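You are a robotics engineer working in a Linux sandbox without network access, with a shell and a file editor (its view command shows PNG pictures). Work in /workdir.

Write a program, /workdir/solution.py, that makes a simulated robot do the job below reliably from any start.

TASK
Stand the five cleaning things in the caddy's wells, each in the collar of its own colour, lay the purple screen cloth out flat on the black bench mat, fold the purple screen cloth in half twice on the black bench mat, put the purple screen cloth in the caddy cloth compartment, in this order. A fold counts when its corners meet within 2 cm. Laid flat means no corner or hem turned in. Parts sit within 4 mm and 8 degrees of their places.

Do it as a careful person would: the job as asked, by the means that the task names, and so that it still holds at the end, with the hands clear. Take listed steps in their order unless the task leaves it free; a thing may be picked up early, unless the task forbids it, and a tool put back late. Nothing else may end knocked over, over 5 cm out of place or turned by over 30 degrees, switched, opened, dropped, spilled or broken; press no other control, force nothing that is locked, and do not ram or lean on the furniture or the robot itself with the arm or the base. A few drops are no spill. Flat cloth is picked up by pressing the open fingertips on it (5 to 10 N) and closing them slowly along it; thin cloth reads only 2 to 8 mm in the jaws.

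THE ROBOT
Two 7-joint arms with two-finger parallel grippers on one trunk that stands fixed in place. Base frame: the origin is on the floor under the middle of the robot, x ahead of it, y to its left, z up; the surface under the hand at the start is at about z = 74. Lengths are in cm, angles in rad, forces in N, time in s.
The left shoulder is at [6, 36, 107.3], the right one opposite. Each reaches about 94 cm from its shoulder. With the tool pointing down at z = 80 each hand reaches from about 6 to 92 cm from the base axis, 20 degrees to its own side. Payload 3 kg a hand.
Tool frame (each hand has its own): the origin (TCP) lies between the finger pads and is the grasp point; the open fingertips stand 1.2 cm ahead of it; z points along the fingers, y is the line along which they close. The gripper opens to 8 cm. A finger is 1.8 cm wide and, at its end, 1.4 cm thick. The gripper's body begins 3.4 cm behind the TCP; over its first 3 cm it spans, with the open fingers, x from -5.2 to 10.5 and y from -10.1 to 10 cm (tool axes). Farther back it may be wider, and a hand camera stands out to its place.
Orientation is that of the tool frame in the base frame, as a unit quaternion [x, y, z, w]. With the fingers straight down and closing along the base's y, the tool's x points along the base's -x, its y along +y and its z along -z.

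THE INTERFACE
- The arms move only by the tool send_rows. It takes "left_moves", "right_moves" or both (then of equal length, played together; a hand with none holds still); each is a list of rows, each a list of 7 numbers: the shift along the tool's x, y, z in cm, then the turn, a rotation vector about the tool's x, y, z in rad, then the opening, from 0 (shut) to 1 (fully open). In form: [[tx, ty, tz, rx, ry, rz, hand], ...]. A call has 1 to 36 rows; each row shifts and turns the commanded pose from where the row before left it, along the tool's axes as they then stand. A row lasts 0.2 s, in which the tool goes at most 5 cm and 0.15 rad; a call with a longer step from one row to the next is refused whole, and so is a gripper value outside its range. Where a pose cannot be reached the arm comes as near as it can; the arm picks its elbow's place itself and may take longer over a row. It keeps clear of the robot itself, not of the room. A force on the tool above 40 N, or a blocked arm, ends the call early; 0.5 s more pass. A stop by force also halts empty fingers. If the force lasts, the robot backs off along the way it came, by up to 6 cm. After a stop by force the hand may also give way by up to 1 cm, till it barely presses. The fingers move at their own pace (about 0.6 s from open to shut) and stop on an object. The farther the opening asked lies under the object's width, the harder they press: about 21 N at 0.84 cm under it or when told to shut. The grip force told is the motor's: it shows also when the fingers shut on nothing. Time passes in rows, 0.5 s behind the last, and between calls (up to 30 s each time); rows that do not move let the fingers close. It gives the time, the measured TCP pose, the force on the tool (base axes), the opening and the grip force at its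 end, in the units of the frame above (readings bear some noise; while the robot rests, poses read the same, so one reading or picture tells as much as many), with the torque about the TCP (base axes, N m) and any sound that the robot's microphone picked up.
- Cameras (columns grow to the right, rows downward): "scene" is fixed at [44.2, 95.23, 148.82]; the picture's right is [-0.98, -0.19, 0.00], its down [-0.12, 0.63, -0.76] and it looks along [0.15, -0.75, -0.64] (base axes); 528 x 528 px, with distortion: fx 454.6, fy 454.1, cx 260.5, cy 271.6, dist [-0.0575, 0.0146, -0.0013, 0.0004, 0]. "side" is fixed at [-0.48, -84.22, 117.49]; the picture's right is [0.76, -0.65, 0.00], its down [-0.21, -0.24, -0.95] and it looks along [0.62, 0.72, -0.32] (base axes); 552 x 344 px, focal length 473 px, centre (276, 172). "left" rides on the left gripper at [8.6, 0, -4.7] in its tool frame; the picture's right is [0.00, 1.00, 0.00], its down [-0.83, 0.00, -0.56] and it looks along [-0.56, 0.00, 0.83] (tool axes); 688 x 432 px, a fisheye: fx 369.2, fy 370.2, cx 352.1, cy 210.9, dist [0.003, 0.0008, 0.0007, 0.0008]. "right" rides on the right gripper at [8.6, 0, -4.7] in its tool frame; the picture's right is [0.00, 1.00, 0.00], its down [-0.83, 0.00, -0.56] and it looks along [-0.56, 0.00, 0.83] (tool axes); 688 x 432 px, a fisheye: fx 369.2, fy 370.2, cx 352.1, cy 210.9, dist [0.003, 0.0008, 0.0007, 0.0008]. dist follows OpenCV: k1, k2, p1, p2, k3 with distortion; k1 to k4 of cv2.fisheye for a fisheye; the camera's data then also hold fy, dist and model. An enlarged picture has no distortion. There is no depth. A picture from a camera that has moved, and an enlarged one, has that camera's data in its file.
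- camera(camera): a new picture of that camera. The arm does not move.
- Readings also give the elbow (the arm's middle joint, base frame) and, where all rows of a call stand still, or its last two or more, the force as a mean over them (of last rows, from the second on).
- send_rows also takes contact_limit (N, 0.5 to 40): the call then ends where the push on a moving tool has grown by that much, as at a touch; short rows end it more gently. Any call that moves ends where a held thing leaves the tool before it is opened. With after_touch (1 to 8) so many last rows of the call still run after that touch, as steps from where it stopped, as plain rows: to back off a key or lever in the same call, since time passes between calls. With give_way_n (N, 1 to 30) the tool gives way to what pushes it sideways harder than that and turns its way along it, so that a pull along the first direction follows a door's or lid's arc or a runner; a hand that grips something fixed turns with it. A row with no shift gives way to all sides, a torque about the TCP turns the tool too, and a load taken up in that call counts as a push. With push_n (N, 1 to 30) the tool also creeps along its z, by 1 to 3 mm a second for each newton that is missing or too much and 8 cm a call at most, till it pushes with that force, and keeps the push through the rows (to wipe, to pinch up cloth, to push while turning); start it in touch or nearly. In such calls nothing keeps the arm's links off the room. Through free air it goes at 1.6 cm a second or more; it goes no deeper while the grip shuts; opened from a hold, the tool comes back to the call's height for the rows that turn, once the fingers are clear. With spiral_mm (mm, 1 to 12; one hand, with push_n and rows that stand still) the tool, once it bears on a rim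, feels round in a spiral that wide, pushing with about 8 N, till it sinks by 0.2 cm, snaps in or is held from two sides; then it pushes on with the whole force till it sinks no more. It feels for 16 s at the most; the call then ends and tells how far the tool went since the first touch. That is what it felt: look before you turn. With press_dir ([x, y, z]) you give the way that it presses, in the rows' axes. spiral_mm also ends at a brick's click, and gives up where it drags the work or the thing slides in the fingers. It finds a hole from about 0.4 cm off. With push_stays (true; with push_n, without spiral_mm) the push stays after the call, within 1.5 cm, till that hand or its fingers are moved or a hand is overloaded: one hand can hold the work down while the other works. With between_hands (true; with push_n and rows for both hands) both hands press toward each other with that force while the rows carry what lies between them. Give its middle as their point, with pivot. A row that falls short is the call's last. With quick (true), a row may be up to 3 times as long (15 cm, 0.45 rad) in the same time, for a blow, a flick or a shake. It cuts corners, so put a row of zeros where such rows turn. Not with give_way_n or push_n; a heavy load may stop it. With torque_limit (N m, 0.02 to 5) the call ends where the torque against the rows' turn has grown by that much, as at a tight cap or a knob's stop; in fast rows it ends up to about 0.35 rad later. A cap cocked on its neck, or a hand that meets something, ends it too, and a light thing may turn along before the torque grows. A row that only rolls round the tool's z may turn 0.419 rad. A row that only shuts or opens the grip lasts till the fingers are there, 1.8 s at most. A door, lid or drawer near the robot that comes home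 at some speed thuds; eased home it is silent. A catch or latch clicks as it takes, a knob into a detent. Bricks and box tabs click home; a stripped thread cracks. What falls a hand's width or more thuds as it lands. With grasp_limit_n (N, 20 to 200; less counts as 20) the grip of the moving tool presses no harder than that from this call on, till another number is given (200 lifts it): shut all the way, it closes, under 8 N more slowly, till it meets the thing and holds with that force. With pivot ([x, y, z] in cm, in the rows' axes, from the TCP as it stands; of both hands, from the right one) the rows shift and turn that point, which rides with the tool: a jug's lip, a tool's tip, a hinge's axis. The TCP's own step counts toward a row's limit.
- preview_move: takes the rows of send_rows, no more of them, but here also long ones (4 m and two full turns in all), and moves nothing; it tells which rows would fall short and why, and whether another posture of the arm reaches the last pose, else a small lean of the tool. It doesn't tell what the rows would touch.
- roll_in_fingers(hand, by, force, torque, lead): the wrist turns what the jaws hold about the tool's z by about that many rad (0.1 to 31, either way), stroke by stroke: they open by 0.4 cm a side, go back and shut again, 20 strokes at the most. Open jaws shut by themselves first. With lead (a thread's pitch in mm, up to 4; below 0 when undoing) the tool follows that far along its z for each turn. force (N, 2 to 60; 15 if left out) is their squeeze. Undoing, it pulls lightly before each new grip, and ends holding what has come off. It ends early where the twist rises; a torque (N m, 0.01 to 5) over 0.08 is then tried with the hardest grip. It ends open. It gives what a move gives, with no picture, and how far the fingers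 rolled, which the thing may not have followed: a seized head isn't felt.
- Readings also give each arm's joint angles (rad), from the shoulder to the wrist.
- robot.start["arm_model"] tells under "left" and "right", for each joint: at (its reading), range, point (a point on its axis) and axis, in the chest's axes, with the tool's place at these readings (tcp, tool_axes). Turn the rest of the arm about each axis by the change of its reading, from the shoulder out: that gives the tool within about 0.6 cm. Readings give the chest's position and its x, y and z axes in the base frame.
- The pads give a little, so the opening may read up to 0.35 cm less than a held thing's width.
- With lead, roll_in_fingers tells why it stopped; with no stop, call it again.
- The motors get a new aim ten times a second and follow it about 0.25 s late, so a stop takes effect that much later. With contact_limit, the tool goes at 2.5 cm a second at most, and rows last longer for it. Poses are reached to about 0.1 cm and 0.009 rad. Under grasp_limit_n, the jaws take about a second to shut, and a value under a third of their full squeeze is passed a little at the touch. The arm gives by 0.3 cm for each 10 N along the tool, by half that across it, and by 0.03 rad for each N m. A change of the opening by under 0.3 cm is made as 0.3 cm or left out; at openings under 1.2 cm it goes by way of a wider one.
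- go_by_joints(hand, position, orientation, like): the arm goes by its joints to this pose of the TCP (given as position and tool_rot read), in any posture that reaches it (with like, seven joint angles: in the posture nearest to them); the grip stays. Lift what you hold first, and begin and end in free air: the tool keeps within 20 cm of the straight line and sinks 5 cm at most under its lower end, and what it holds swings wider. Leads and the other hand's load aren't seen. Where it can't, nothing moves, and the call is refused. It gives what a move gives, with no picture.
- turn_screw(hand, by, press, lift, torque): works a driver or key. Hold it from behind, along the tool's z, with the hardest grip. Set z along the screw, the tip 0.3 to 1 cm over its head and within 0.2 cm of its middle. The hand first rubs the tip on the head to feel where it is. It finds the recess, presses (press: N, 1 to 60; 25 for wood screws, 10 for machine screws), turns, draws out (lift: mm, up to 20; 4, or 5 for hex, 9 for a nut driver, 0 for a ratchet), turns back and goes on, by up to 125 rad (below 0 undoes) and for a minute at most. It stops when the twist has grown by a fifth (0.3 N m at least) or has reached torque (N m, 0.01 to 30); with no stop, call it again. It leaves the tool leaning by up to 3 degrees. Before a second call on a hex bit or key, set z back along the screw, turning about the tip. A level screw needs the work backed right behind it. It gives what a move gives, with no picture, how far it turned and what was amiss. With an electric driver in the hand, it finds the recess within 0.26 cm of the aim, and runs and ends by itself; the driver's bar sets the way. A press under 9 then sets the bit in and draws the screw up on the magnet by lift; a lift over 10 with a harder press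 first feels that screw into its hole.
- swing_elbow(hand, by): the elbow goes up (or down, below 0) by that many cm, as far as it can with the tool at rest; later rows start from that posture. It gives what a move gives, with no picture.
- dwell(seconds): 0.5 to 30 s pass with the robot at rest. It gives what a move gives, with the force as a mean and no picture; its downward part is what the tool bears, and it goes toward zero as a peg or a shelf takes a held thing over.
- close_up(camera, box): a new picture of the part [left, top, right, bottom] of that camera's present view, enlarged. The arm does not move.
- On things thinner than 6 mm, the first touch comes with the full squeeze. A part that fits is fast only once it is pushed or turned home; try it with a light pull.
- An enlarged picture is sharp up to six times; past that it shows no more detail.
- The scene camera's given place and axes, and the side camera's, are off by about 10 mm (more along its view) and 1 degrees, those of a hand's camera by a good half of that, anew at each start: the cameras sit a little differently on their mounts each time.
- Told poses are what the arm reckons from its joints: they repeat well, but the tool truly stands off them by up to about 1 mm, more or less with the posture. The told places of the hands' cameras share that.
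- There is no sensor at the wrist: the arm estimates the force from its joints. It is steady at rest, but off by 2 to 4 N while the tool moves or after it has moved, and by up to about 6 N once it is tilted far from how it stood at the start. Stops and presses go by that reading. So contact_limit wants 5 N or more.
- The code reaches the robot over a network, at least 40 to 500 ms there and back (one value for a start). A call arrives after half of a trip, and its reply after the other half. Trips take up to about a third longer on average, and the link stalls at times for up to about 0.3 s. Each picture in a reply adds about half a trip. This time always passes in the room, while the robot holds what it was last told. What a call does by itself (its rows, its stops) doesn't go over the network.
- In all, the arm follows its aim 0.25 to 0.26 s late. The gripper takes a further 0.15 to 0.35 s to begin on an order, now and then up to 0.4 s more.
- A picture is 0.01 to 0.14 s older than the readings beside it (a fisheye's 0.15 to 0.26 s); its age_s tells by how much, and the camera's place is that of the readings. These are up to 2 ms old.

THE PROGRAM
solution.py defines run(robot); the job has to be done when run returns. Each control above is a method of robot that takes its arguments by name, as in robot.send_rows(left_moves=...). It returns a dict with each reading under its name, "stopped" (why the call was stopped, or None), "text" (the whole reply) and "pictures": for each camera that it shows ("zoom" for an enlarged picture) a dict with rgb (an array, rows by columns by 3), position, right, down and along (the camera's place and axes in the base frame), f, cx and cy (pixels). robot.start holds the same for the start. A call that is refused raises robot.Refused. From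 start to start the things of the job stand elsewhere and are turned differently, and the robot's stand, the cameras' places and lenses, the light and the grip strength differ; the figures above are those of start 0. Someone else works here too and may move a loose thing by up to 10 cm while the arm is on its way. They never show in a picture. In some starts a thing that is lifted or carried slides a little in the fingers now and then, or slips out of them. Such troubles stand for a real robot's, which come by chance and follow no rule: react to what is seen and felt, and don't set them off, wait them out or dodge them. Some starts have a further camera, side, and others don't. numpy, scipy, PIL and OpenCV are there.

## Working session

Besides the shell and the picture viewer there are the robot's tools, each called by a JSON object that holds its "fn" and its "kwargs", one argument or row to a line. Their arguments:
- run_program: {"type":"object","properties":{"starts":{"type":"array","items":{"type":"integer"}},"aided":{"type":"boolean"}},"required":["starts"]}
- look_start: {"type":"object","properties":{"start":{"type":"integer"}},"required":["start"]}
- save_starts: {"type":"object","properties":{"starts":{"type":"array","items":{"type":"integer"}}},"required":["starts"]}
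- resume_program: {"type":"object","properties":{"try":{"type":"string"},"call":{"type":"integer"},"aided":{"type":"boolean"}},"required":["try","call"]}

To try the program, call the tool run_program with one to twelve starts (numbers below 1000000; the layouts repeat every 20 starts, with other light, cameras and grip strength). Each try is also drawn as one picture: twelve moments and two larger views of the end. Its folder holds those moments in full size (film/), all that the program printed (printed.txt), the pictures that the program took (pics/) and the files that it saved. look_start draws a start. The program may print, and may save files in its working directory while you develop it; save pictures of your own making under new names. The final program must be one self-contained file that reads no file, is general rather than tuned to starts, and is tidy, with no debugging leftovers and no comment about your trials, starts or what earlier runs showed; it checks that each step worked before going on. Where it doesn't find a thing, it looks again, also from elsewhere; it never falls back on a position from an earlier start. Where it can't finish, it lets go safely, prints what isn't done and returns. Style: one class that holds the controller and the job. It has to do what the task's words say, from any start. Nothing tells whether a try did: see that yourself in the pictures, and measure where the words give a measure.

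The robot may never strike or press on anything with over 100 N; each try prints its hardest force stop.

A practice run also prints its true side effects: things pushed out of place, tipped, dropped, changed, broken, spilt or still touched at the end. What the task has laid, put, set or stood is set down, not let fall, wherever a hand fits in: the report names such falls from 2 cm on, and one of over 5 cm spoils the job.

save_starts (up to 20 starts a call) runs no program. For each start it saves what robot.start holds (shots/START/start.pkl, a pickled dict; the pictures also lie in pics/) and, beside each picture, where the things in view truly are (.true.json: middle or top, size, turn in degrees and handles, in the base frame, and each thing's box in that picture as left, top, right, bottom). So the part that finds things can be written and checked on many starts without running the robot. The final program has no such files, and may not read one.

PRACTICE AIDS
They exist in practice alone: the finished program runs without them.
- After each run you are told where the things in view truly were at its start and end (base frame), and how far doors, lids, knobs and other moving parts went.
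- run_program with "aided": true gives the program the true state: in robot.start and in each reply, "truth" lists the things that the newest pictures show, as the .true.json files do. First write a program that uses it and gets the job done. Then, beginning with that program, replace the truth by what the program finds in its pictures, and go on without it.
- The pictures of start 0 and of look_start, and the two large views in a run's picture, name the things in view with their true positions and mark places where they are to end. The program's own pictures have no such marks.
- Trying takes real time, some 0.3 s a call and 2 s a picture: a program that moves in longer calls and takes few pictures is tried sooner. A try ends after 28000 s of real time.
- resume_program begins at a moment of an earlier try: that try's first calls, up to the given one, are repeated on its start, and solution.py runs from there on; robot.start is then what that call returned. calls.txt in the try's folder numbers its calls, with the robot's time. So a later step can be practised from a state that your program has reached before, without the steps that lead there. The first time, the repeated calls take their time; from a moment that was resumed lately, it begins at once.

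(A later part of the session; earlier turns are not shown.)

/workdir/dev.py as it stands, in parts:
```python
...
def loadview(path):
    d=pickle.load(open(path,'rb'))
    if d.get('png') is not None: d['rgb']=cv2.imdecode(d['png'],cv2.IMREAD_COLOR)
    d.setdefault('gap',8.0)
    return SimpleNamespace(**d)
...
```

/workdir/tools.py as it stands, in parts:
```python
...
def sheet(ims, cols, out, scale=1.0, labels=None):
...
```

{"fn": "run_program", "kwargs": {
  "starts": [320,321,327,332,344,349,356,363,374,379,387,396],
  "aided": true
}}

```text
start 320: the program ran to its end; ended at 472 s after 189 calls; force stops 0; side effects: none; picture: runs/062_start320/film.png
truly, at the start (base frame, cm): blue screen spray middle [46.2, -47.1, 79.5], turned -112.0 degrees; red screen brush middle [45.6, 38.8, 78.5], turned -114.0 degrees; green polish jar middle [47.3, 32.2, 76.9], turned 23.0 degrees; yellow swab tube middle [47.9, -37.4, 78.0], turned 66.0 degrees; orange dust blower middle [80.0, -42.7, 79.2], turned -68.0 degrees; purple screen cloth middle [64.8, -40.8, 76.1], its own corners [[56.8, -34.7, 76.5], [64.1, -39.6, 74.1], [70.8, -41.8, 74.1], [63.9, -32.5, 74.1]], 19% lying open; black bench mat top [66.5, -4.0, 74.0], turned -90.0 degrees; caddy cloth compartment top [62.6, 38.5, 74.5], turned 90.0 degrees; screen care caddy middle [65.2, 38.5, 75.5], turned -90.0 degrees
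truly, at the end (base frame, cm): blue screen spray middle [46.2, -47.1, 79.5], turned -112.0 degrees; red screen brush middle [45.6, 38.8, 78.5], turned -114.0 degrees; green polish jar middle [47.3, 32.2, 76.9], turned 23.0 degrees; yellow swab tube middle [47.9, -37.4, 78.0], turned 66.0 degrees; orange dust blower middle [80.0, -42.7, 79.2], turned -68.0 degrees; purple screen cloth middle [55.4, -1.9, 74.5], its own corners [[48.4, -9.4, 74.1], [48.1, -9.2, 74.4], [48.0, -9.5, 74.5], [48.4, -9.1, 74.5]], 25% lying open; black bench mat top [66.5, -4.0, 74.0], turned -90.0 degrees; caddy cloth compartment top [62.6, 38.5, 74.5], turned 90.0 degrees; screen care caddy middle [65.2, 38.5, 75.5], turned -90.0 degrees; backlight pan middle [63.5, -4.0, 45.3], turned -90.0 degrees

start 321: the program ran to its end; ended at 396 s after 154 calls; force stops 0; side effects: none; picture: runs/062_start321/film.png
truly, at the start (base frame, cm): blue screen spray middle [52.9, -37.1, 79.5], turned 47.0 degrees; red screen brush middle [52.3, 38.4, 78.5], turned -95.0 degrees; green polish jar middle [54.9, 53.0, 76.9], turned -134.0 degrees; yellow swab tube middle [50.2, -42.6, 78.0], turned 51.0 degrees; orange dust blower middle [78.0, -52.9, 79.2], turned 18.0 degrees; purple screen cloth middle [65.9, -50.5, 76.0], its own corners [[61.2, -40.0, 76.0], [65.8, -48.4, 74.1], [73.6, -52.0, 74.1], [67.4, -43.0, 74.5]], 21% lying open; black bench mat top [71.5, -4.0, 74.0], turned -90.0 degrees; caddy cloth compartment top [67.6, 38.5, 74.5], turned 90.0 degrees; screen care caddy middle [70.2, 38.5, 75.5], turned -90.0 degrees
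truly, at the end (base frame, cm): blue screen spray middle [52.9, -37.1, 79.5], turned 47.0 degrees; red screen brush middle [52.3, 38.4, 78.5], turned -95.0 degrees; green polish jar middle [54.9, 53.0, 76.9], turned -134.0 degrees; yellow swab tube middle [50.2, -42.6, 78.0], turned 51.0 degrees; orange dust blower middle [78.0, -52.9, 79.2], turned 18.0 degrees; purple screen cloth middle [67.5, 38.5, 74.8], its own corners [[74.7, 30.8, 74.9], [74.1, 31.1, 74.6], [74.7, 30.9, 74.7], [74.6, 30.7, 74.8]], 25% lying open; black bench mat top [71.5, -4.0, 74.0], turned -90.0 degrees; caddy cloth compartment top [67.6, 38.5, 74.5], turned 90.0 degrees; screen care caddy middle [70.2, 38.5, 75.5], turned -90.0 degrees; caddy leaflet middle [94.9, 49.2, 87.3], turned -89.0 degrees; grey replacement remote middle [58.7, 60.5, 74.9], turned 2.0 degrees; red tape gun middle [66.0, 71.1, 76.9], turned 0.0 degrees

start 327: the program ran to its end; ended at 434 s after 166 calls; force stops 0; side effects: none; picture: runs/062_start327/film.png
truly, at the start (base frame, cm): blue screen spray middle [49.1, -35.5, 79.5], turned 11.0 degrees; red screen brush middle [47.2, 45.0, 78.5], turned -73.0 degrees; green polish jar middle [45.9, 50.3, 76.9], turned 178.0 degrees; yellow swab tube middle [73.3, -47.1, 78.0], turned -119.0 degrees; orange dust blower middle [85.0, -34.5, 79.2], turned -141.0 degrees; purple screen cloth middle [60.2, -44.7, 76.0], its own corners [[55.2, -34.9, 76.9], [61.2, -42.7, 74.1], [67.1, -46.8, 74.1], [60.3, -38.4, 76.3]], 19% lying open; black bench mat top [66.4, 1.0, 74.0], turned -90.0 degrees; caddy cloth compartment top [62.6, 43.5, 74.5], turned 90.0 degrees; screen care caddy middle [65.2, 43.5, 75.5], turned -90.0 degrees
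truly, at the end (base frame, cm): blue screen spray middle [49.1, -35.5, 79.5], turned 11.0 degrees; red screen brush middle [47.2, 45.0, 78.5], turned -73.0 degrees; green polish jar middle [45.9, 50.3, 76.9], turned 178.0 degrees; yellow swab tube middle [73.3, -47.1, 78.0], turned -119.0 degrees; orange dust blower middle [85.0, -34.5, 79.2], turned -141.0 degrees; purple screen cloth middle [62.2, 43.3, 74.8], its own corners [[69.8, 35.8, 75.0], [68.4, 35.4, 74.6], [68.7, 35.5, 74.6], [69.3, 35.5, 74.9]], 26% lying open; black bench mat top [66.4, 1.0, 74.0], turned -90.0 degrees; caddy cloth compartment top [62.6, 43.5, 74.5], turned 90.0 degrees; screen care caddy middle [65.2, 43.5, 75.5], turned -90.0 degrees; caddy leaflet middle [90.0, 56.2, 87.3], turned -90.0 degrees; grey replacement remote middle [53.7, 65.5, 74.9], turned 2.0 degrees; red tape gun middle [61.0, 76.1, 76.9], turned 0.0 degrees

start 332: the program ran to its end; ended at 394 s after 155 calls; force stops 0; side effects: none; picture: runs/062_start332/film.png
truly, at the start (base frame, cm): blue screen spray middle [50.5, -32.3, 79.5], turned -37.0 degrees; red screen brush middle [52.2, 50.2, 78.5], turned -118.0 degrees; green polish jar middle [52.8, 41.5, 76.9], turned -129.0 degrees; yellow swab tube middle [53.7, -40.5, 78.0], turned -47.0 degrees; orange dust blower middle [83.8, -28.2, 79.2], turned -92.0 degrees; purple screen cloth middle [65.6, -31.5, 76.0], its own corners [[56.4, -25.1, 76.9], [63.9, -29.8, 74.1], [72.9, -33.0, 74.9], [62.2, -26.1, 76.9]], 24% lying open; black bench mat top [71.4, 6.0, 74.0], turned -90.0 degrees; caddy cloth compartment top [67.6, 48.5, 74.5], turned 90.0 degrees; screen care caddy middle [70.2, 48.5, 75.5], turned -90.0 degrees
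truly, at the end (base frame, cm): blue screen spray middle [50.5, -32.3, 79.5], turned -37.0 degrees; red screen brush middle [52.2, 50.2, 78.5], turned -118.0 degrees; green polish jar middle [52.8, 41.5, 76.9], turned -129.0 degrees; yellow swab tube middle [53.7, -40.5, 78.0], turned -47.0 degrees; orange dust blower middle [87.0, -32.3, 75.7], turned -137.0 degrees; purple screen cloth middle [67.9, 48.3, 74.8], its own corners [[75.6, 41.0, 74.9], [74.3, 40.9, 74.6], [75.0, 40.9, 74.7], [75.5, 40.9, 74.8]], 25% lying open; black bench mat top [71.4, 6.0, 74.0], turned -90.0 degrees; caddy cloth compartment top [67.6, 48.5, 74.5], turned 90.0 degrees; screen care caddy middle [70.2, 48.5, 75.5], turned -90.0 degrees; caddy leaflet middle [94.7, 59.0, 87.3], turned -90.0 degrees; grey replacement remote middle [58.7, 70.5, 74.9], turned 2.0 degrees; red tape gun middle [66.1, 81.0, 76.9], turned 0.0 degrees; green signal board middle [63.2, -69.0, 76.3], turned 0.0 degrees

start 344: the program ran to its end; ended at 368 s after 159 calls; force stops 0; side effects: none; picture: runs/062_start344/film.png
truly, at the start (base frame, cm): blue screen spray middle [47.2, -37.8, 79.5], turned 33.0 degrees; red screen brush middle [49.3, 45.6, 78.5], turned -85.0 degrees; green polish jar middle [47.4, 37.2, 76.9], turned -100.0 degrees; yellow swab tube middle [44.9, -48.3, 78.0], turned 116.0 degrees; orange dust blower middle [91.5, -34.7, 79.2], turned 56.0 degrees; purple screen cloth middle [66.6, -43.5, 76.2], its own corners [[62.6, -32.7, 76.5], [68.1, -41.2, 74.1], [72.1, -45.5, 74.2], [63.6, -36.0, 78.2]], 18% lying open; black bench mat top [66.4, 1.0, 74.0], turned -90.0 degrees; caddy cloth compartment top [62.6, 43.5, 74.5], turned 90.0 degrees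; screen care caddy middle [65.2, 43.5, 75.5], turned -90.0 degrees
truly, at the end (base frame, cm): blue screen spray middle [47.2, -37.8, 79.5], turned 33.0 degrees; red screen brush middle [49.3, 45.6, 78.5], turned -85.0 degrees; green polish jar middle [47.4, 37.2, 76.9], turned -100.0 degrees; yellow swab tube middle [44.9, -48.3, 78.0], turned 116.0 degrees; orange dust blower middle [91.5, -34.7, 79.2], turned 56.0 degrees; purple screen cloth middle [55.1, -2.0, 74.1], its own corners [[48.1, 13.4, 74.8], [48.2, 13.6, 74.8], [47.9, -17.6, 74.3], [48.0, -17.8, 74.8]], 50% lying open; black bench mat top [66.4, 1.0, 74.0], turned -90.0 degrees; caddy cloth compartment top [62.6, 43.5, 74.5], turned 90.0 degrees; screen care caddy middle [65.2, 43.5, 75.5], turned -90.0 degrees; grey replacement remote middle [53.7, 65.5, 74.9], turned 2.0 degrees

start 349: the program ran to its end; ended at 472 s after 179 calls; force stops 0; side effects: sc cloth is still touched; picture: runs/062_start349/film.png
truly, at the start (base frame, cm): blue screen spray middle [36.8, -44.6, 79.5], turned 125.0 degrees; red screen brush middle [36.2, 27.3, 78.5], turned -118.0 degrees; green polish jar middle [36.5, 42.0, 76.9], turned 132.0 degrees; yellow swab tube middle [37.6, -55.0, 78.0], turned 137.0 degrees; orange dust blower middle [70.1, -44.0, 79.2], turned 25.0 degrees; purple screen cloth middle [54.7, -46.4, 76.6], its own corners [[47.6, -37.8, 75.5], [53.1, -46.2, 74.1], [62.5, -48.9, 74.2], [48.9, -40.2, 77.5]], 16% lying open; black bench mat top [56.4, -9.0, 74.0], turned -90.0 degrees; caddy cloth compartment top [52.6, 33.5, 74.5], turned 90.0 degrees; screen care caddy middle [55.2, 33.5, 75.5], turned -90.0 degrees
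truly, at the end (base frame, cm): blue screen spray middle [36.8, -44.6, 79.5], turned 125.0 degrees; red screen brush middle [36.2, 27.3, 78.5], turned -118.0 degrees; green polish jar middle [36.5, 42.0, 76.9], turned 132.0 degrees; yellow swab tube middle [37.6, -55.0, 78.0], turned 137.0 degrees; orange dust blower middle [70.1, -44.0, 79.2], turned 25.0 degrees; purple screen cloth middle [51.0, -1.9, 95.9], its own corners [[52.1, 14.2, 106.5], [51.7, 12.6, 81.2], [49.5, -16.8, 81.0], [51.4, -17.0, 106.2]], 10% lying open; black bench mat top [56.4, -9.0, 74.0], turned -90.0 degrees; caddy cloth compartment top [52.6, 33.5, 74.5], turned 90.0 degrees; screen care caddy middle [55.2, 33.5, 75.5], turned -90.0 degrees

start 356: the program ran to its end; ended at 356 s after 155 calls; force stops 2, the hardest at 40 N; side effects: none; picture: runs/062_start356/film.png
truly, at the start (base frame, cm): blue screen spray middle [49.0, -44.3, 79.5], turned 11.0 degrees; red screen brush middle [47.2, 42.0, 78.5], turned -93.0 degrees; green polish jar middle [47.5, 56.6, 76.9], turned 54.0 degrees; yellow swab tube middle [50.1, -31.9, 78.0], turned 110.0 degrees; orange dust blower middle [83.3, -42.2, 79.2], turned 60.0 degrees; purple screen cloth middle [61.5, -43.7, 75.9], its own corners [[55.4, -34.0, 76.0], [62.0, -41.3, 74.1], [70.2, -45.8, 74.1], [59.0, -36.4, 78.3]], 22% lying open; black bench mat top [66.4, 1.0, 74.0], turned -90.0 degrees; caddy cloth compartment top [62.6, 43.5, 74.5], turned 90.0 degrees; screen care caddy middle [65.2, 43.5, 75.5], turned -90.0 degrees
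truly, at the end (base frame, cm): blue screen spray middle [49.0, -44.3, 79.5], turned 11.0 degrees; red screen brush middle [47.2, 42.0, 78.5], turned -93.0 degrees; green polish jar middle [47.5, 56.6, 76.9], turned 54.0 degrees; yellow swab tube middle [48.0, -27.9, 75.2], turned 10.0 degrees; orange dust blower middle [83.3, -42.2, 79.2], turned 60.0 degrees; purple screen cloth middle [55.6, -2.2, 74.2], its own corners [[49.1, 13.4, 74.3], [49.3, -17.2, 74.2], [48.8, -17.8, 74.1], [49.0, 13.5, 74.2]], 48% lying open; black bench mat top [66.4, 1.0, 74.0], turned -90.0 degrees; caddy cloth compartment top [62.6, 43.5, 74.5], turned 90.0 degrees; screen care caddy middle [65.2, 43.5, 75.5], turned -90.0 degrees; grey replacement remote middle [53.7, 65.5, 74.9], turned 2.0 degrees

start 363: the program ran to its end; ended at 365 s after 145 calls; force stops 0; side effects: none; picture: runs/062_start363/film.png
truly, at the start (base frame, cm): blue screen spray middle [52.3, -22.3, 79.5], turned 48.0 degrees; red screen brush middle [54.4, 56.0, 78.5], turned -82.0 degrees; green polish jar middle [53.0, 45.2, 76.9], turned -123.0 degrees; yellow swab tube middle [55.7, -29.6, 78.0], turned 136.0 degrees; orange dust blower middle [80.6, -28.7, 79.2], turned 29.0 degrees; purple screen cloth middle [70.9, -33.5, 75.9], its own corners [[67.1, -23.6, 76.6], [70.9, -31.4, 74.1], [77.2, -35.2, 74.1], [69.5, -25.7, 77.5]], 21% lying open; black bench mat top [71.4, 11.0, 74.0], turned -90.0 degrees; caddy cloth compartment top [67.6, 53.5, 74.5], turned 90.0 degrees
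truly, at the end (base frame, cm): blue screen spray middle [52.3, -22.3, 79.5], turned 48.0 degrees; red screen brush middle [54.4, 56.0, 78.5], turned -82.0 degrees; green polish jar middle [53.0, 45.2, 76.9], turned -123.0 degrees; yellow swab tube middle [55.7, -29.6, 78.0], turned 136.0 degrees; orange dust blower middle [80.6, -28.7, 79.2], turned 29.0 degrees; purple screen cloth middle [62.2, 2.6, 74.5], its own corners [[54.9, 17.6, 74.4], [55.4, -11.6, 74.2], [55.6, -12.6, 74.1], [54.8, 16.8, 74.4]], 42% lying open; black bench mat top [71.4, 11.0, 74.0], turned -90.0 degrees; caddy cloth compartment top [67.6, 53.5, 74.5], turned 90.0 degrees; screen care caddy middle [70.2, 53.5, 75.5], turned -90.0 degrees

start 374: the program ran to its end; ended at 367 s after 158 calls; force stops 0; side effects: none; picture: runs/062_start374/film.png
truly, at the start (base frame, cm): blue screen spray middle [44.0, -36.5, 79.5], turned 14.0 degrees; red screen brush middle [44.8, 45.5, 78.5], turned -96.0 degrees; green polish jar middle [47.3, 34.6, 76.9], turned 151.0 degrees; yellow swab tube middle [51.1, -47.0, 78.0], turned -176.0 degrees; orange dust blower middle [93.2, -43.1, 79.2], turned 143.0 degrees; purple screen cloth middle [63.8, -41.0, 76.2], its own corners [[57.4, -31.9, 76.2], [63.8, -38.8, 74.1], [71.1, -40.7, 74.2], [61.8, -36.6, 76.4]], 18% lying open; black bench mat top [66.4, 1.0, 74.0], turned -90.0 degrees; caddy cloth compartment top [62.6, 43.5, 74.5], turned 90.0 degrees; screen care caddy middle [65.2, 43.5, 75.5], turned -90.0 degrees; caddy leaflet middle [89.7, 54.0, 87.3], turned -90.0 degrees
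truly, at the end (base frame, cm): blue screen spray middle [44.0, -36.5, 79.5], turned 14.0 degrees; red screen brush middle [44.8, 45.5, 78.5], turned -96.0 degrees; green polish jar middle [47.3, 34.6, 76.9], turned 151.0 degrees; yellow swab tube middle [50.2, -46.9, 78.0], turned 177.0 degrees; orange dust blower middle [93.2, -43.1, 79.2], turned 143.0 degrees; purple screen cloth middle [63.1, 43.5, 74.8], its own corners [[70.6, 36.1, 74.7], [70.1, 36.4, 74.6], [71.1, 36.3, 75.0], [70.9, 36.4, 74.9]], 26% lying open; black bench mat top [66.4, 1.0, 74.0], turned -90.0 degrees; caddy cloth compartment top [62.6, 43.5, 74.5], turned 90.0 degrees; screen care caddy middle [65.2, 43.5, 75.5], turned -90.0 degrees; caddy leaflet middle [89.7, 54.0, 87.3], turned -90.0 degrees; grey replacement remote middle [53.7, 65.5, 74.9], turned 2.0 degrees; red tape gun middle [61.1, 76.0, 76.9], turned 0.0 degrees

start 379: the program ran to its end; ended at 471 s after 197 calls; force stops 3, the hardest at 40 N; side effects: sc cloth is still touched; picture: runs/062_start379/film.png
truly, at the start (base frame, cm): blue screen spray middle [50.8, -35.8, 79.5], turned 96.0 degrees; red screen brush middle [52.4, 51.0, 78.5], turned -96.0 degrees; green polish jar middle [52.4, 39.7, 76.9], turned 94.0 degrees; yellow swab tube middle [55.8, -31.7, 78.0], turned -172.0 degrees; orange dust blower middle [79.0, -29.4, 79.2], turned 10.0 degrees; purple screen cloth middle [70.5, -37.7, 75.8], its own corners [[68.2, -26.3, 77.4], [70.5, -35.1, 74.1], [76.0, -45.3, 74.1], [75.6, -30.0, 74.5]], 24% lying open; black bench mat top [71.4, 6.0, 74.0], turned -90.0 degrees; caddy cloth compartment top [67.6, 48.5, 74.5], turned 90.0 degrees
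truly, at the end (base frame, cm): blue screen spray middle [50.8, -35.8, 79.5], turned 96.0 degrees; red screen brush middle [52.4, 51.0, 78.5], turned -96.0 degrees; green polish jar middle [52.4, 39.7, 76.9], turned 94.0 degrees; yellow swab tube middle [55.8, -31.7, 78.0], turned -172.0 degrees; orange dust blower middle [79.0, -29.4, 79.2], turned 10.0 degrees; purple screen cloth middle [50.7, -1.8, 74.0], its own corners [[44.3, -17.8, 71.8], [44.4, -17.3, 72.2], [44.2, 14.2, 72.1], [44.4, 13.5, 71.8]], 46% lying open; black bench mat top [71.4, 6.0, 74.0], turned -90.0 degrees; caddy cloth compartment top [67.6, 48.5, 74.5], turned 90.0 degrees; green feed bar middle [51.9, 19.0, 45.7], turned 0.0 degrees; short light strip middle [68.9, -13.4, 45.6], turned 180.0 degrees; black end rail middle [68.7, -18.2, 44.6], turned -90.0 degrees; backlight pan middle [68.5, 6.0, 45.3], turned -90.0 degrees; black end rail middle [68.7, -22.8, 44.6], turned -90.0 degrees; short light strip middle [68.9, 25.4, 45.6], turned 0.0 degrees; short light strip middle [68.9, 30.0, 45.6], turned 180.0 degrees; green job board middle [75.7, 6.0, 44.0], turned -90.0 degrees

start 387: the program ran to its end; ended at 472 s after 184 calls; force stops 0; side effects: none; picture: runs/062_start387/film.png
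truly, at the start (base frame, cm): blue screen spray middle [49.1, -35.5, 79.5], turned 11.0 degrees; red screen brush middle [47.2, 45.0, 78.5], turned -73.0 degrees; green polish jar middle [45.9, 50.3, 76.9], turned 178.0 degrees; yellow swab tube middle [73.3, -47.1, 78.0], turned -119.0 degrees; orange dust blower middle [85.0, -34.5, 79.2], turned -141.0 degrees; purple screen cloth middle [60.2, -44.7, 76.0], its own corners [[55.2, -34.9, 76.9], [61.2, -42.7, 74.1], [67.1, -46.8, 74.1], [60.3, -38.4, 76.3]], 19% lying open; black bench mat top [66.4, 1.0, 74.0], turned -90.0 degrees; caddy cloth compartment top [62.6, 43.5, 74.5], turned 90.0 degrees; screen care caddy middle [65.2, 43.5, 75.5], turned -90.0 degrees
truly, at the end (base frame, cm): blue screen spray middle [49.1, -35.5, 79.5], turned 11.0 degrees; red screen brush middle [47.2, 45.0, 78.5], turned -73.0 degrees; green polish jar middle [45.9, 50.3, 76.9], turned 178.0 degrees; yellow swab tube middle [73.3, -47.1, 78.0], turned -119.0 degrees; orange dust blower middle [85.0, -34.5, 79.2], turned -141.0 degrees; purple screen cloth middle [50.1, -2.1, 72.9], its own corners [[40.0, 13.4, 66.3], [41.5, -17.5, 66.2], [64.8, -18.1, 74.1], [61.7, 10.7, 74.1]], 76% lying open; black bench mat top [66.4, 1.0, 74.0], turned -90.0 degrees; caddy cloth compartment top [62.6, 43.5, 74.5], turned 90.0 degrees; screen care caddy middle [65.2, 43.5, 75.5], turned -90.0 degrees; grey replacement remote middle [53.7, 65.5, 74.9], turned 2.0 degrees

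start 396: the program ran to its end; ended at 325 s after 141 calls; force stops 0; side effects: none; picture: runs/062_start396/film.png
truly, at the start (base frame, cm): blue screen spray middle [49.0, -44.2, 79.5], turned 11.0 degrees; red screen brush middle [47.2, 42.1, 78.5], turned -93.0 degrees; green polish jar middle [47.5, 56.6, 76.9], turned 54.0 degrees; yellow swab tube middle [50.1, -31.9, 78.0], turned 110.0 degrees; orange dust blower middle [83.3, -42.2, 79.2], turned 60.0 degrees; purple screen cloth middle [61.5, -43.7, 75.9], its own corners [[55.4, -34.0, 76.0], [62.1, -41.3, 74.1], [70.2, -45.8, 74.1], [59.0, -36.4, 78.3]], 22% lying open; black bench mat top [66.4, 1.0, 74.0], turned -90.0 degrees; caddy cloth compartment top [62.6, 43.5, 74.5], turned 90.0 degrees; screen care caddy middle [65.2, 43.5, 75.5], turned -90.0 degrees
truly, at the end (base frame, cm): blue screen spray middle [49.0, -44.2, 79.5], turned 11.0 degrees; red screen brush middle [47.2, 42.1, 78.5], turned -93.0 degrees; green polish jar middle [47.5, 56.6, 76.9], turned 54.0 degrees; yellow swab tube middle [50.1, -31.9, 78.0], turned 110.0 degrees; orange dust blower middle [83.3, -42.2, 79.2], turned 60.0 degrees; purple screen cloth middle [55.1, -2.1, 74.1], its own corners [[47.9, 13.8, 74.6], [48.3, -17.5, 75.0], [47.8, -17.8, 74.1], [48.0, 13.6, 74.5]], 50% lying open; black bench mat top [66.4, 1.0, 74.0], turned -90.0 degrees; caddy cloth compartment top [62.6, 43.5, 74.5], turned 90.0 degrees; screen care caddy middle [65.2, 43.5, 75.5], turned -90.0 degrees; grey replacement remote middle [53.7, 65.5, 74.9], turned 2.0 degrees
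```

```bash
cd /workdir; for d in runs/062*; do echo "== $d $(grep VAR $d/log.txt)"; grep -A400 "LAY4 strip" $d/log.txt | grep -v "BOX\|neat\|best\|File" | cut -c1-190 | head -24; done
```

```text
== runs/062_start320 [0 t0] VAR (0, -3, 0.9, 0.5)
[153 t385]   LAY4 strip (-0.1 -0.9 0.0) (-0.2 31.4 0.0) (-0.1 30.5 0.1) max 32.3
[158 t392]   ROCK down lower -0.04 upper 0.36 edge -0.93 z 74.34 f [-4.0, -0.9, 1.0]
[158 t392]   LAY4 down (-0.1 -0.9 0.0) (-0.2 31.4 0.0) (-0.1 30.5 0.1) max 32.3
[160 t395]   ROCK dragged lower 0.0 upper 1.72 edge 0.4 z 74.28 f [-3.1, -1.3, 5.9]
[160 t395]   LAY4 dragged (-0.2 -0.6 0.0) (-0.2 31.4 0.0) (-0.1 30.3 0.1) max 32.0
[162 t398]   ROCK rocked lower -0.04 upper 1.48 edge 0.49 z 74.15 f [0.2, -0.3, 4.1]
[162 t398]   LAY4 rocked (-0.2 -0.6 0.0) (-0.2 31.4 0.0) (-0.1 30.3 0.1) max 32.0
[169 t419]   LAY4 shut (0.1 -0.8 0.0) (0.5 27.5 0.0) (0.8 26.7 0.1) max 28.3
[169 t419]    widths 0.18 0.22
[172 t436]   LAY4 held (0.2 -0.2 -0.3) (-0.1 -0.3 0.1) (0.3 0.1 0.2) max 0.6
[172 t436]    widths 0.18 0.22 35.8 36.0
[177 t444] FOLD_AGAIN done
[181 t454]   LAY4 box (0.3 -0.2 -0.3) (-0.1 -0.3 0.1) (0.3 0.1 0.1) max 0.6
[188 t468]   LAY4 box (0.3 -0.2 -0.3) (-0.1 -0.3 0.1) (0.3 0.1 0.1) max 0.6
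[190 t472] END
== runs/062_start321 [0 t0] VAR (0, -3, 0.9, 0.5)
[109 t282]   LAY4 strip (0.2 0.2 0.1) (-0.2 31.5 0.0) (-0.2 31.5 0.1) max 31.5
[114 t289]   ROCK down lower 0.0 upper 0.76 edge -0.9 z 74.56 f [-0.6, 1.5, 1.5]
[114 t289]   LAY4 down (0.2 0.2 0.1) (-0.2 31.5 0.0) (-0.2 31.5 0.1) max 31.5
[116 t292]   ROCK dragged lower 0.0 upper 1.48 edge 0.43 z 74.29 f [-3.1, -0.5, 6.3]
[116 t292]   LAY4 dragged (0.2 0.3 0.1) (-0.2 31.5 0.0) (-0.2 31.3 0.0) max 31.5
[118 t295]   ROCK rocked lower -0.08 upper 2.28 edge 0.51 z 74.13 f [-2.1, 0.0, 5.3]
[118 t295]   LAY4 rocked (0.2 0.3 0.1) (-0.2 31.5 0.0) (-0.2 31.2 0.0) max 31.5
[125 t317]   LAY4 shut (0.4 0.2 0.1) (0.1 27.7 0.0) (0.1 27.7 0.1) max 27.7
[125 t317]    widths 0.21 0.32
[128 t334]   LAY4 held (0.5 0.6 0.0) (-0.4 0.3 0.1) (-0.3 0.4 0.2) max 1.0
[128 t334]    widths 0.21 0.34 3.7 28.1
[133 t342] FOLD_AGAIN done
[136 t350]   LAY4 box (0.5 0.6 0.0) (-0.4 0.3 0.1) (-0.3 0.4 0.2) max 1.0
[142 t362]   LAY4 box (0.5 0.6 0.0) (-0.4 0.3 0.1) (-0.3 0.4 0.2) max 1.0
[148 t377] pinch ok l 0.38 4.2
[152 t394] STOW done
[154 t396]   LAY4 box (-0.6 0.2 -0.1) (-0.1 -0.2 0.1) (0.0 -0.1 0.2) max 0.7
[154 t396] DONE
[154 t396] END
== runs/062_start327 [0 t0] VAR (0, -3, 0.9, 0.5)
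[116 t309]   LAY4 strip (0.0 -0.3 0.1) (-0.1 31.3 0.0) (-0.2 31.4 0.1) max 31.7
[121 t318]   ROCK down lower -0.04 upper nan edge -0.91 z 74.49 f [0.7, 0.0, 1.4]
[121 t318]   LAY4 down (0.0 -0.3 0.1) (-0.1 31.3 0.0) (-0.2 31.4 0.1) max 31.7
[123 t320]   ROCK dragged lower 0.0 upper 1.24 edge 0.37 z 74.29 f [-2.6, 1.1, 5.8]
[123 t320]   LAY4 dragged (-0.1 -0.1 0.1) (-0.2 31.3 0.0) (-0.4 31.2 0.1) max 31.4
[125 t322]   ROCK dragged lower -0.04 upper 1.32 edge 0.5 z 74.27 f [-2.6, 1.3, 6.0]
[125 t322]   LAY4 dragged (-0.1 0.0 0.1) (-0.2 31.3 0.0) (-0.4 31.2 0.1) max 31.3
[127 t326]   ROCK rocked lower -0.12 upper 1.68 edge 0.56 z 74.13 f [0.5, 0.3, 4.8]
[127 t326]   LAY4 rocked (-0.1 0.0 0.1) (-0.2 31.3 0.0) (-0.3 31.1 0.1) max 31.3
[135 t347]   LAY4 shut (0.2 -0.2 0.0) (-0.2 27.5 0.0) (-0.1 27.6 0.1) max 27.8
[135 t347]    widths 0.19 0.34
[138 t365]   LAY4 held (0.3 0.1 -0.1) (-0.1 -0.5 0.0) (-0.2 -0.2 0.3) max 0.7
[138 t365]    widths 0.19 0.34 12.0 21.0
[143 t373] FOLD_AGAIN done
[147 t383]   LAY4 box (0.2 0.1 -0.1) (-0.2 -0.5 0.0) (-0.3 -0.2 0.3) max 0.7
[153 t397]   LAY4 box (0.2 0.1 -0.1) (-0.2 -0.5 0.0) (-0.3 -0.2 0.3) max 0.7
[160 t414] pinch ok l 0.25 21.0
[164 t431] STOW done
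[166 t433]   LAY4 box (-0.3 -0.1 0.0) (0.6 0.0 0.3) (1.1 0.3 0.4) max 1.5
[166 t433] END
== runs/062_start332 [0 t0] VAR (0, -3, 0.9, 0.5)
[108 t278]   LAY4 strip (0.1 0.0 0.1) (0.0 31.3 0.0) (-0.1 31.5 0.1) max 31.5
[113 t286]   ROCK down lower 0.28 upper nan edge -0.89 z 74.49 f [-1.2, -2.2, 2.7]
[113 t286]   LAY4 down (0.1 0.0 0.1) (0.0 31.3 0.0) (-0.1 31.5 0.1) max 31.5
[115 t288]   ROCK dragged lower 0.36 upper 1.88 edge 0.81 z 74.3 f [-2.4, -0.8, 6.4]
[115 t288]   LAY4 dragged (0.0 0.3 0.1) (0.0 31.2 0.0) (-0.1 31.2 0.0) max 31.2
[117 t291]   ROCK rocked lower 0.32 upper 1.76 edge 0.86 z 74.14 f [0.1, 0.5, 5.8]
[117 t291]   LAY4 rocked (0.0 0.3 0.1) (0.0 31.3 0.0) (-0.1 31.2 0.0) max 31.3
[124 t310]   LAY4 shut (0.3 0.0 0.1) (0.2 27.7 0.0) (0.3 27.8 0.0) max 27.8
[124 t310]    widths 0.19 0.32
[127 t327]   LAY4 held (0.3 0.7 -0.1) (-0.2 -0.4 0.1) (-0.3 -0.1 0.2) max 1.2
[127 t327]    widths 0.19 0.34 26.1 26.5
[132 t335] FOLD_AGAIN done
[135 t344]   LAY4 box (0.3 0.6 -0.1) (-0.2 -0.5 0.1) (-0.3 -0.2 0.1) max 1.2
[142 t358]   LAY4 box (0.3 0.6 -0.1) (-0.2 -0.5 0.1) (-0.3 -0.2 0.1) max 1.2
[149 t373] pinch ok l 0.19 36.8
[153 t390] STOW done
[155 t393]   LAY4 box (-0.7 0.0 -0.1) (0.5 0.0 0.1) (0.6 0.1 0.2) max 1.3
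[155 t393] DONE
[155 t393] END
== runs/062_start344 [0 t0] VAR (1, -3, 0.9, 0.5)
[130 t299]   LAY4 strip (0.1 -0.2 0.5) (0.2 31.0 0.5) (0.3 31.2 0.5) max 31.4
[134 t312] NOTE ['left hand out of reach, approached as far as the arm can: row 3 (row 3: the arm would meet the other arm; short by 1.0 cm and 0.0 rad)']
[136 t315] NOTE ['right hand out of reach, approached as far as the arm can: row 2 (row 2: the arm would meet the other arm; short by 0.8 cm and 0.0 rad)']
[137 t316] NOTE ['right hand out of reach, approached as far as the arm can: row 1 (row 1: the arm would meet the other arm; short by 1.5 cm and 0.0 rad)']
[138 t316] NOTE ['left hand out of reach, approached as far as the arm can: row 1 (row 1: the arm would meet the other arm; short by 0.6 cm and 0.0 rad)', 'right hand out of reach, approache
[140 t317]   ROCK down lower 0.0 upper 0.4 edge -0.92 z 76.77 f [-1.2, 0.4, 0.9]
[140 t317]   LAY4 down (0.1 -0.2 0.5) (0.2 31.0 0.5) (0.3 31.2 0.5) max 31.4
[140 t317] TROUBLE the hands would have met
[147 t336]   LAY4 strip (0.1 -0.2 0.5) (0.2 31.0 0.5) (0.3 31.2 0.5) max 31.4
[151 t350] NOTE ['left hand out of reach, approached as far as the arm can: row 5 (row 5: the arm would meet the other arm; short by 1.0 cm and 0.0 rad)', 'right hand out of reach, approache
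[152 t351] NOTE ['right hand out of reach, approached as far as the arm can: row 1 (row 1: the arm would meet the other arm; short by 0.9 cm and 0.0 rad)']
[152 t351] TROUBLE a hand did not reach the cloth
[159 t368] END
== runs/062_start349 [0 t0] VAR (1, -3, 0.9, 0.5)
== runs/062_start356 [0 t0] VAR (1, -3, 0.9, 0.5)
[110 t255]   LAY4 strip (0.3 0.3 0.1) (0.1 31.5 0.1) (0.0 31.6 0.2) max 31.6
[112 t265] STOP stopped in row 5 (left hand): the arm was blocked (arm near the other arm); the commanded pose is now the measured one
[113 t267] NOTE ['left hand out of reach, approached as far as the arm can: row 6 (row 6: the arm would meet the other arm; short by 1.0 cm and 0.0 rad)', 'right hand out of reach, approache
[114 t268] TROUBLE a hand did not reach the cloth
[121 t286]   LAY4 strip (0.3 0.3 0.1) (0.1 31.5 0.1) (0.0 31.6 0.2) max 31.6
[123 t295] STOP stopped in row 5 (left hand): the arm was blocked (arm near the other arm); the commanded pose is now the measured one
[128 t302]   ROCK down lower -0.04 upper 0.28 edge -0.91 z 74.6 f [-2.0, -1.4, 1.8]
[128 t302]   LAY4 down (0.3 0.3 0.1) (0.1 31.5 0.1) (0.0 31.6 0.2) max 31.6
[129 t303] NOTE ["right hand out of reach, approached as far as the arm can: row 1 (row 1: the arm would meet the robot's body; short by 0.2 cm and 0.0 rad)"]
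[130 t304] NOTE ["right hand out of reach, approached as far as the arm can: row 1 (row 1: the arm would meet the robot's body; short by 0.6 cm and 0.0 rad)"]
[131 t305] NOTE ["right hand out of reach, approached as far as the arm can: row 1 (row 1: the arm would meet the robot's body; short by 0.8 cm and 0.0 rad)"]
[132 t306] NOTE ["right hand out of reach, approached as far as the arm can: row 1 (row 1: the arm would meet the robot's body; short by 1.1 cm and 0.0 rad)"]
[133 t307] NOTE ["right hand out of reach, approached as far as the arm can: row 1 (row 1: the arm would meet the robot's body; short by 1.4 cm and 0.0 rad)"]
[134 t307]   ROCK dragged lower -0.04 upper 0.28 edge -0.91 z 74.6 f [-1.8, -1.2, 2.0]
[134 t307]   LAY4 dragged (0.3 0.3 0.1) (0.1 31.5 0.1) (0.0 31.6 0.2) max 31.6
[135 t308] STOP stopped in row 1 (left hand): the arm was blocked (arm near the other arm); the commanded pose is now the measured one
[135 t308] NOTE ["right hand out of reach, approached as far as the arm can: row 1 (row 1: the arm would meet the robot's body; short by 0.2 cm and 0.0 rad)"]
[136 t308]   ROCK dragged lower -0.04 upper 0.28 edge -0.91 z 74.6 f [-1.8, -1.3, 1.9]
[136 t308]   LAY4 dragged (0.3 0.3 0.1) (0.1 31.5 0.1) (0.0 31.6 0.2) max 31.6
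[137 t309] STOP stopped in row 1 (left hand): the arm was blocked (arm near the other arm); the commanded pose is now the measured one
[137 t309] NOTE ["right hand out of reach, approached as far as the arm can: row 1 (row 1: the arm would meet the robot's body; short by 0.2 cm and 0.0 rad)"]
[138 t309]   ROCK dragged lower -0.04 upper 0.28 edge -0.91 z 74.6 f [-2.0, -1.3, 1.9]
[138 t309]   LAY4 dragged (0.3 0.3 0.1) (0.1 31.5 0.1) (0.0 31.6 0.2) max 31.6
[140 t311]   ROCK rocked lower 0.08 upper 0.68 edge -0.85 z 74.01 f [0.1, -1.2, 6.4]
== runs/062_start363 [0 t0] VAR (0, -7, 0.9, 0.5)
[113 t302]   LAY4 strip (-0.9 0.9 0.3) (-1.6 31.2 0.5) (-1.6 32.2 0.5) max 32.2
[118 t309]   ROCK down lower 0.04 upper nan edge -0.95 z 74.45 f [2.7, -1.2, 2.3]
[118 t309]   LAY4 down (-0.9 0.9 0.3) (-1.6 31.2 0.5) (-1.6 32.2 0.5) max 32.2
[120 t312]   ROCK dragged lower 1.48 upper nan edge 0.5 z 74.43 f [-1.2, -0.5, 6.7]
[120 t312]   LAY4 dragged (-1.0 1.0 0.2) (-1.4 30.7 0.5) (-1.5 31.6 0.6) max 31.6
[122 t314]   ROCK dragged lower 2.96 upper nan edge 1.93 z 74.45 f [-0.3, 0.1, 4.0]
[122 t314]   LAY4 dragged (-0.9 1.2 0.1) (-1.3 29.8 0.5) (-1.5 30.7 0.6) max 30.7
[124 t317]   ROCK dragged lower -2.0 upper nan edge 3.43 z 74.42 f [-0.1, -0.9, 6.6]
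[124 t317]   LAY4 dragged (-0.6 1.3 0.0) (-1.0 28.6 0.5) (-1.3 29.4 0.6) max 29.4
[126 t320]   ROCK rocked lower -2.0 upper nan edge 3.58 z 74.03 f [2.8, -0.4, 6.1]
[126 t320]   LAY4 rocked (-0.5 1.3 0.0) (-1.0 28.5 0.5) (-1.3 29.3 0.6) max 29.3
[131 t339] STOP stopped in row 10 (left hand): the held thing left the tool; the commanded pose is now the measured one
[134 t342]   LAY4 shut (-0.1 1.1 0.1) (-0.8 29.3 0.4) (-0.7 30.1 0.4) max 30.1
[134 t342]    widths 0.2 0.0
[134 t342] TROUBLE the folded cloth could not be pinched
[138 t351] NOTE ['right hand out of reach, approached as far as the arm can: row 6 (row 6: the arm would meet the other arm; short by 1.8 cm and 0.0 rad)']
[139 t352] NOTE ['right hand out of reach, approached as far as the arm can: row 1 (row 1: the arm would meet the other arm; short by 3.6 cm and 0.0 rad)']
[140 t353] NOTE ['right hand out of reach, approached as far as the arm can: row 1 (row 1: the arm would meet the other arm; short by 3.4 cm and 0.0 rad)']
[145 t365] END
== runs/062_start374 [0 t0] VAR (0, -7, 0.9, 0.5)
[109 t258]   LAY4 strip (0.2 0.3 0.1) (0.1 31.5 0.1) (0.1 31.8 0.2) max 31.8
[114 t264]   ROCK down lower 0.04 upper 0.48 edge -0.93 z 74.5 f [-0.6, 1.6, 1.4]
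[114 t264]   LAY4 down (0.2 0.3 0.1) (0.1 31.5 0.1) (0.1 31.8 0.2) max 31.8
[116 t266]   ROCK dragged lower 0.16 upper 1.72 edge 0.43 z 74.4 f [-2.7, 0.7, 5.8]
[116 t266]   LAY4 dragged (0.2 0.6 0.1) (0.1 31.5 0.1) (0.0 31.4 0.2) max 31.5
[118 t268]   ROCK dragged lower 0.36 upper 2.0 edge 0.76 z 74.41 f [-2.3, 0.6, 6.1]
[118 t268]   LAY4 dragged (0.2 0.6 0.1) (0.1 31.5 0.1) (0.0 31.3 0.2) max 31.5
[120 t271]   ROCK rocked lower 0.2 upper 2.76 edge 0.74 z 74.13 f [0.4, 1.6, 4.3]
[120 t271]   LAY4 rocked (0.2 0.5 0.1) (0.1 31.5 0.1) (0.0 31.4 0.2) max 31.5
[127 t290]   LAY4 shut (0.5 0.2 0.1) (0.3 27.7 0.1) (0.2 27.6 0.1) max 27.7
[127 t290]    widths 0.17 0.3
[130 t306]   LAY4 held (0.9 0.5 -0.1) (0.0 -0.2 0.2) (0.2 -0.3 0.3) max 1.2
[130 t306]    widths 0.2 0.33 22.0 21.9
[135 t314] FOLD_AGAIN done
[139 t323]   LAY4 box (0.9 0.5 -0.1) (0.0 -0.3 0.2) (0.2 -0.3 0.3) max 1.2
[146 t336]   LAY4 box (0.9 0.5 -0.1) (0.0 -0.3 0.2) (0.2 -0.3 0.3) max 1.2
[152 t349] pinch ok l 0.25 21.7
[156 t365] STOW done
[158 t367]   LAY4 box (-0.5 0.3 -0.1) (0.3 0.3 0.2) (0.5 0.2 0.3) max 1.1
[158 t367] DONE
[158 t367] END
== runs/062_start379 [0 t0] VAR (0, -7, 0.9, 0.5)
== runs/062_start387 [0 t0] VAR (1, -7, 0.9, 0.5)
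== runs/062_start396 [0 t0] VAR (1, -7, 0.9, 0.5)
[119 t260]   LAY4 strip (0.5 0.3 0.9) (0.2 31.4 0.4) (0.1 31.6 0.5) max 31.6
[121 t270] STOP stopped in row 5 (left hand): the arm was blocked (arm near the other arm); the commanded pose is now the measured one
[121 t270] NOTE ['left hand out of reach, approached as far as the arm can: row 5 (row 5: the arm would meet the other arm; short by 1.3 cm and 0.0 rad)', 'right hand out of reach, approache
[122 t272] STOP stopped in row 5 (left hand): the arm was blocked (arm near the other arm); the commanded pose is now the measured one
[122 t272] TROUBLE a hand did not reach the cloth
[130 t292]   LAY4 strip (0.5 0.3 0.9) (0.2 31.4 0.4) (0.1 31.6 0.5) max 31.6
[132 t302] STOP stopped in row 5 (left hand): the arm was blocked (arm near the other arm); the commanded pose is now the measured one
[132 t302] NOTE ['left hand out of reach, approached as far as the arm can: row 5 (row 5: the arm would meet the other arm; short by 1.3 cm and 0.0 rad)', 'right hand out of reach, approache
[133 t304] STOP stopped in row 7 (left hand): the arm was blocked (arm near the other arm); the commanded pose is now the measured one
[133 t304] NOTE ['left hand out of reach, approached as far as the arm can: row 6 (row 6: the arm would meet the other arm; short by 1.0 cm and 0.0 rad)', 'right hand out of reach, approache
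[133 t304] TROUBLE a hand did not reach the cloth
[141 t325] END
```

```bash
cd /workdir && for s in 320 321 327 332 374; do grep -A400 "FOLD_AGAIN" runs/062_start$s/log.txt | grep "BOX\|neat" | cut -c1-190; done; python3 seq.py 62 | cut -c1-420; ls runs/062_start363/arch* runs/062_start374/arch* runs/062_start321/arch*; python3 - <<'E'
from dev import *
from tools import sheet
ims=[];lab=[]
for st in (321,374,363):
    for f in sorted(glob.glob(f'/workdir/runs/062_start{st}/arch*.pkl'))[:4]:
        v=loadview(f); im=v.rgb[432:172:-1,530:170:-1]; ims.append(np.ascontiguousarray(im)); lab.append(f'{st} {f[-7:-4]}')
sheet(ims,4,'v/a.png',1.0,lab)
E
```

```text
[181 t454] BOX 3 at [55.8, -1.6] size [16.0, 16.4] fill 0.94 gaps [0.1, 0.3, 1.8, 0.9] | open 0.25 top 76.4 d [0.3, 0.3, 0.5, 0.5, 0.6, 0.6] z 74.5
[181 t454]   neat True 0.02
[188 t468] BOX 3 at [55.8, -1.6] size [16.0, 16.4] fill 0.94 gaps [0.2, 0.2, 1.7, 0.9] | open 0.25 top 76.4 d [0.3, 0.3, 0.5, 0.5, 0.6, 0.6] z 74.5
[136 t350] BOX 3 at [61.1, -1.8] size [16.8, 16.4] fill 0.94 gaps [0.2, 0.4, 1.1, 0.4] | open 0.26 top 76.0 d [0.2, 0.5, 0.5, 0.8, 0.8, 1.0] z 74.3
[136 t350]   neat True 0.24
[142 t362] BOX 3 at [61.1, -1.8] size [16.7, 16.7] fill 0.94 gaps [0.1, 0.4, 1.1, 0.4] | open 0.26 top 76.0 d [0.2, 0.5, 0.5, 0.8, 0.8, 1.0] z 74.3
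[154 t396] BOX 3 at [67.3, 38.9] size [16.7, 16.6] fill 0.94 gaps [1.3, 0.1, 0.4, 0.2] | open 0.25 top 76.6 d [0.2, 0.2, 0.2, 0.6, 0.7, 0.7] z 74.9
[147 t383] BOX 3 at [55.9, -1.8] size [16.6, 16.6] fill 0.95 gaps [0.3, 0.5, 0.9, 0.4] | open 0.27 top 76.1 d [0.2, 0.4, 0.5, 0.5, 0.7, 0.7] z 74.5
[147 t383]   neat True 0.24
[153 t397] BOX 3 at [55.9, -1.8] size [16.6, 16.6] fill 0.95 gaps [0.4, 0.5, 0.8, 0.3] | open 0.27 top 76.1 d [0.2, 0.4, 0.5, 0.5, 0.7, 0.7] z 74.5
[166 t433] BOX 0 at [61.2, 43.6] size [18.4, 16.3] fill 0.91 gaps [0.5, 0.1, 0.6, 0.4] | open 0.26 top 76.2 d [0.3, 0.6, 0.7, 1.0, 1.2, 1.5] z 75.0
[135 t344] BOX 3 at [61.0, -1.8] size [16.8, 16.6] fill 0.94 gaps [0.3, 0.5, 1.4, 0.5] | open 0.26 top 76.3 d [0.3, 0.4, 0.5, 0.7, 1.0, 1.2] z 74.3
[135 t344]   neat True 0.16
[142 t358] BOX 3 at [61.1, -1.8] size [16.7, 16.4] fill 0.96 gaps [0.2, 0.5, 1.4, 0.5] | open 0.26 top 76.3 d [0.3, 0.4, 0.5, 0.7, 1.0, 1.2] z 74.3
[155 t393] BOX 0 at [67.9, 48.7] size [16.7, 16.6] fill 0.93 gaps [1.8, 0.2, 0.6, 0.5] | open 0.25 top 77.5 d [0.2, 0.5, 0.6, 0.7, 1.2, 1.3] z 74.9
[139 t323] BOX 3 at [55.9, -1.6] size [16.8, 16.4] fill 0.94 gaps [0.3, 0.3, 1.4, 0.5] | open 0.27 top 76.4 d [0.2, 0.4, 0.5, 1.0, 1.1, 1.2] z 74.5
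[139 t323]   neat True 0.2
[146 t336] BOX 3 at [55.8, -1.4] size [16.8, 16.5] fill 0.95 gaps [0.4, 0.3, 1.4, 0.5] | open 0.27 top 76.4 d [0.2, 0.4, 0.5, 1.0, 1.1, 1.2] z 74.5
[158 t367] BOX 3 at [62.7, 44.0] size [16.8, 16.8] fill 0.94 gaps [1.7, 0.3, 0.4, 0.2] | open 0.26 top 77.2 d [0.2, 0.5, 0.6, 0.6, 0.9, 1.1] z 75.0
start320 | 21:B0(0.19) 11/0.2 toss 36/0.5 LOST hold_across s35.7 20/0.2 !corner_lay_free | 70:B0(0.3) 38/0.1 hold_across s38.9 28/0.3 hold_along s28.5 | 120:B0(0.76) draw_back lay | 132:B0(0.99) smooth | 137:B1(0.99) fold_once | 153:B2(0.51)d0.9 fold_again | 181:B3(0.25)d0.6 | 188:B3(0.25)d0.6 END472
start321 | 21:B0(0.21) 6/0.3 toss 39/0.6 hold_across s38.3 29/0.1 hold_along s28.5 | 81:B0(0.76) draw_back lay | 93:B1(1.0) fold_once | 109:B2(0.52)d0.3 fold_again | 136:B3(0.26)d1.0 | 142:B3(0.26)d1.0 stow | 154:B3(0.25)d0.7 DONE396 END396
start327 | 21:B0(0.19) 10/0.7 toss 37/0.3 pf hold_across s37.8 29/0.1 hold_along s28.5 | 89:B0(0.76) draw_back lay | 100:B1(0.99) fold_once | 116:B2(0.5)d0.3 fold_again | 147:B3(0.27)d0.7 | 153:B3(0.27)d0.7 stow | 166:B0(0.26) END433
start332 | 21:B0(0.24) 6/0.3 toss 38/0.1 hold_across s35.4 29/0.1 hold_along s28.4 | 81:B0(0.78) draw_back lay | 92:B1(1.0) fold_once | 108:B2(0.52)d0.2 fold_again | 135:B3(0.26)d1.2 | 142:B3(0.26)d1.2 stow | 155:B0(0.25) DONE393 END393
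start344 | 21:B0(0.18) 12/3.0 toss 32/0.4 !not_lie_free | 50:B0(0.29) 38/1.8 hold_across s38.7 29/0.8 hold_along s28.5 | 103:B0(0.77) draw_back lay | 114:B1(0.99) fold_once | 130:B2(0.5)d0.5 !would_have_met | 147:B2(0.5)d0.5 !reach_the_cloth | 159:B2(0.5)d0.5 END368
start349 | 21:B0(0.16) 13/12.2 toss 30/0.1 !not_lie_free | 51:B0(0.34) 36/0.4 hold_across s32.8 24/1.7 !reach_the_cloth | 99:B0(0.65) 38/0.3 hold_across s34.3 24/0.3 hold_along s25.3 | 149:B0(0.68) draw_back lay | 161:B0(0.96) take_hem s28.5 END472
start356 | 21:B0(0.22) 14/0.3 toss 39/0.3 hold_across s38.4 29/0.2 hold_along s28.5 | 81:B0(0.77) draw_back lay | 93:B1(1.0) LOST fold_once | 110:B2(0.5)d0.4 BLOCK !reach_the_cloth | 121:B2(0.5)d0.4 BLOCK BLOCK BLOCK STOP40 STOP40 !not_be_pinched | 155:B0(0.48) END356
start363 | 21:B0(0.21) 8/0.3 toss 37/0.4 hold_across s38.2 29/0.1 hold_along s28.5 | 78:B0(0.76) draw_back lay | 90:B1(0.99) smooth | 97:B1(0.99) fold_once | 113:B2(0.51)d1.3 LOST !not_be_pinched | 145:B0(0.42) END365
start374 | 21:B0(0.18) 11/0.2 toss 38/0.4 hold_across s38.8 29/0.2 hold_along s28.6 | 82:B0(0.74) draw_back lay | 93:B1(0.98) fold_once | 109:B2(0.51)d0.4 fold_again | 139:B3(0.27)d1.2 | 146:B3(0.27)d1.2 stow | 158:B3(0.26)d1.1 DONE367 END367
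start379 | 21:B0(0.24) 2/0.8 toss 27/0.9 !not_lie_free | 50:B0(0.31) STOP40 !reach_the_cloth | 56:B0(0.31) STOP40 !reach_the_cloth | 62:B0(0.31) STOP40 !reach_the_cloth | 68:B0(0.31) 4/0.1 toss pf 39/0.5 hold_across s38.3 27/0.2 hold_along s28.2 | 140:B0(0.68) draw_back lay | 151:B0(0.97) take_hem s28.4 | 177:B0(0.76) draw_back lay | 188:B1(1.0) END471
start387 | 21:B0(0.19) 7/0.4 toss 39/0.3 hold_across s39.7 29/0.1 hold_along s28.5 | 82:B0(0.75) draw_back lay | 93:B0(0.96) smooth | 100:B0(0.96) smooth | 107:B0(0.96) take_hem s28.5 | 134:B0(0.74) draw_back lay | 145:B0(0.96) smooth | 153:B0(0.96) smooth | 160:B0(0.96) take_hem s28.3 END472
start396 | 21:B0(0.22) 8/0.3 toss pf 37/0.3 hold_across s38.4 29/0.2 hold_along s28.4 | 92:B0(0.75) draw_back lay | 103:B1(1.0) fold_once | 119:B2(0.5)d1.1 BLOCK BLOCK !reach_the_cloth | 130:B2(0.5)d1.1 BLOCK BLOCK !reach_the_cloth | 141:B2(0.5)d1.1 END325
runs/062_start321/arch114.pkl
runs/062_start321/arch116.pkl
runs/062_start321/arch118.pkl
runs/062_start321/arch125.pkl
runs/062_start363/arch118.pkl
runs/062_start363/arch120.pkl
runs/062_start363/arch122.pkl
runs/062_start363/arch124.pkl
runs/062_start363/arch126.pkl
runs/062_start363/arch134.pkl
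runs/062_start374/arch114.pkl
runs/062_start374/arch116.pkl
runs/062_start374/arch118.pkl
runs/062_start374/arch120.pkl
runs/062_start374/arch127.pkl
```

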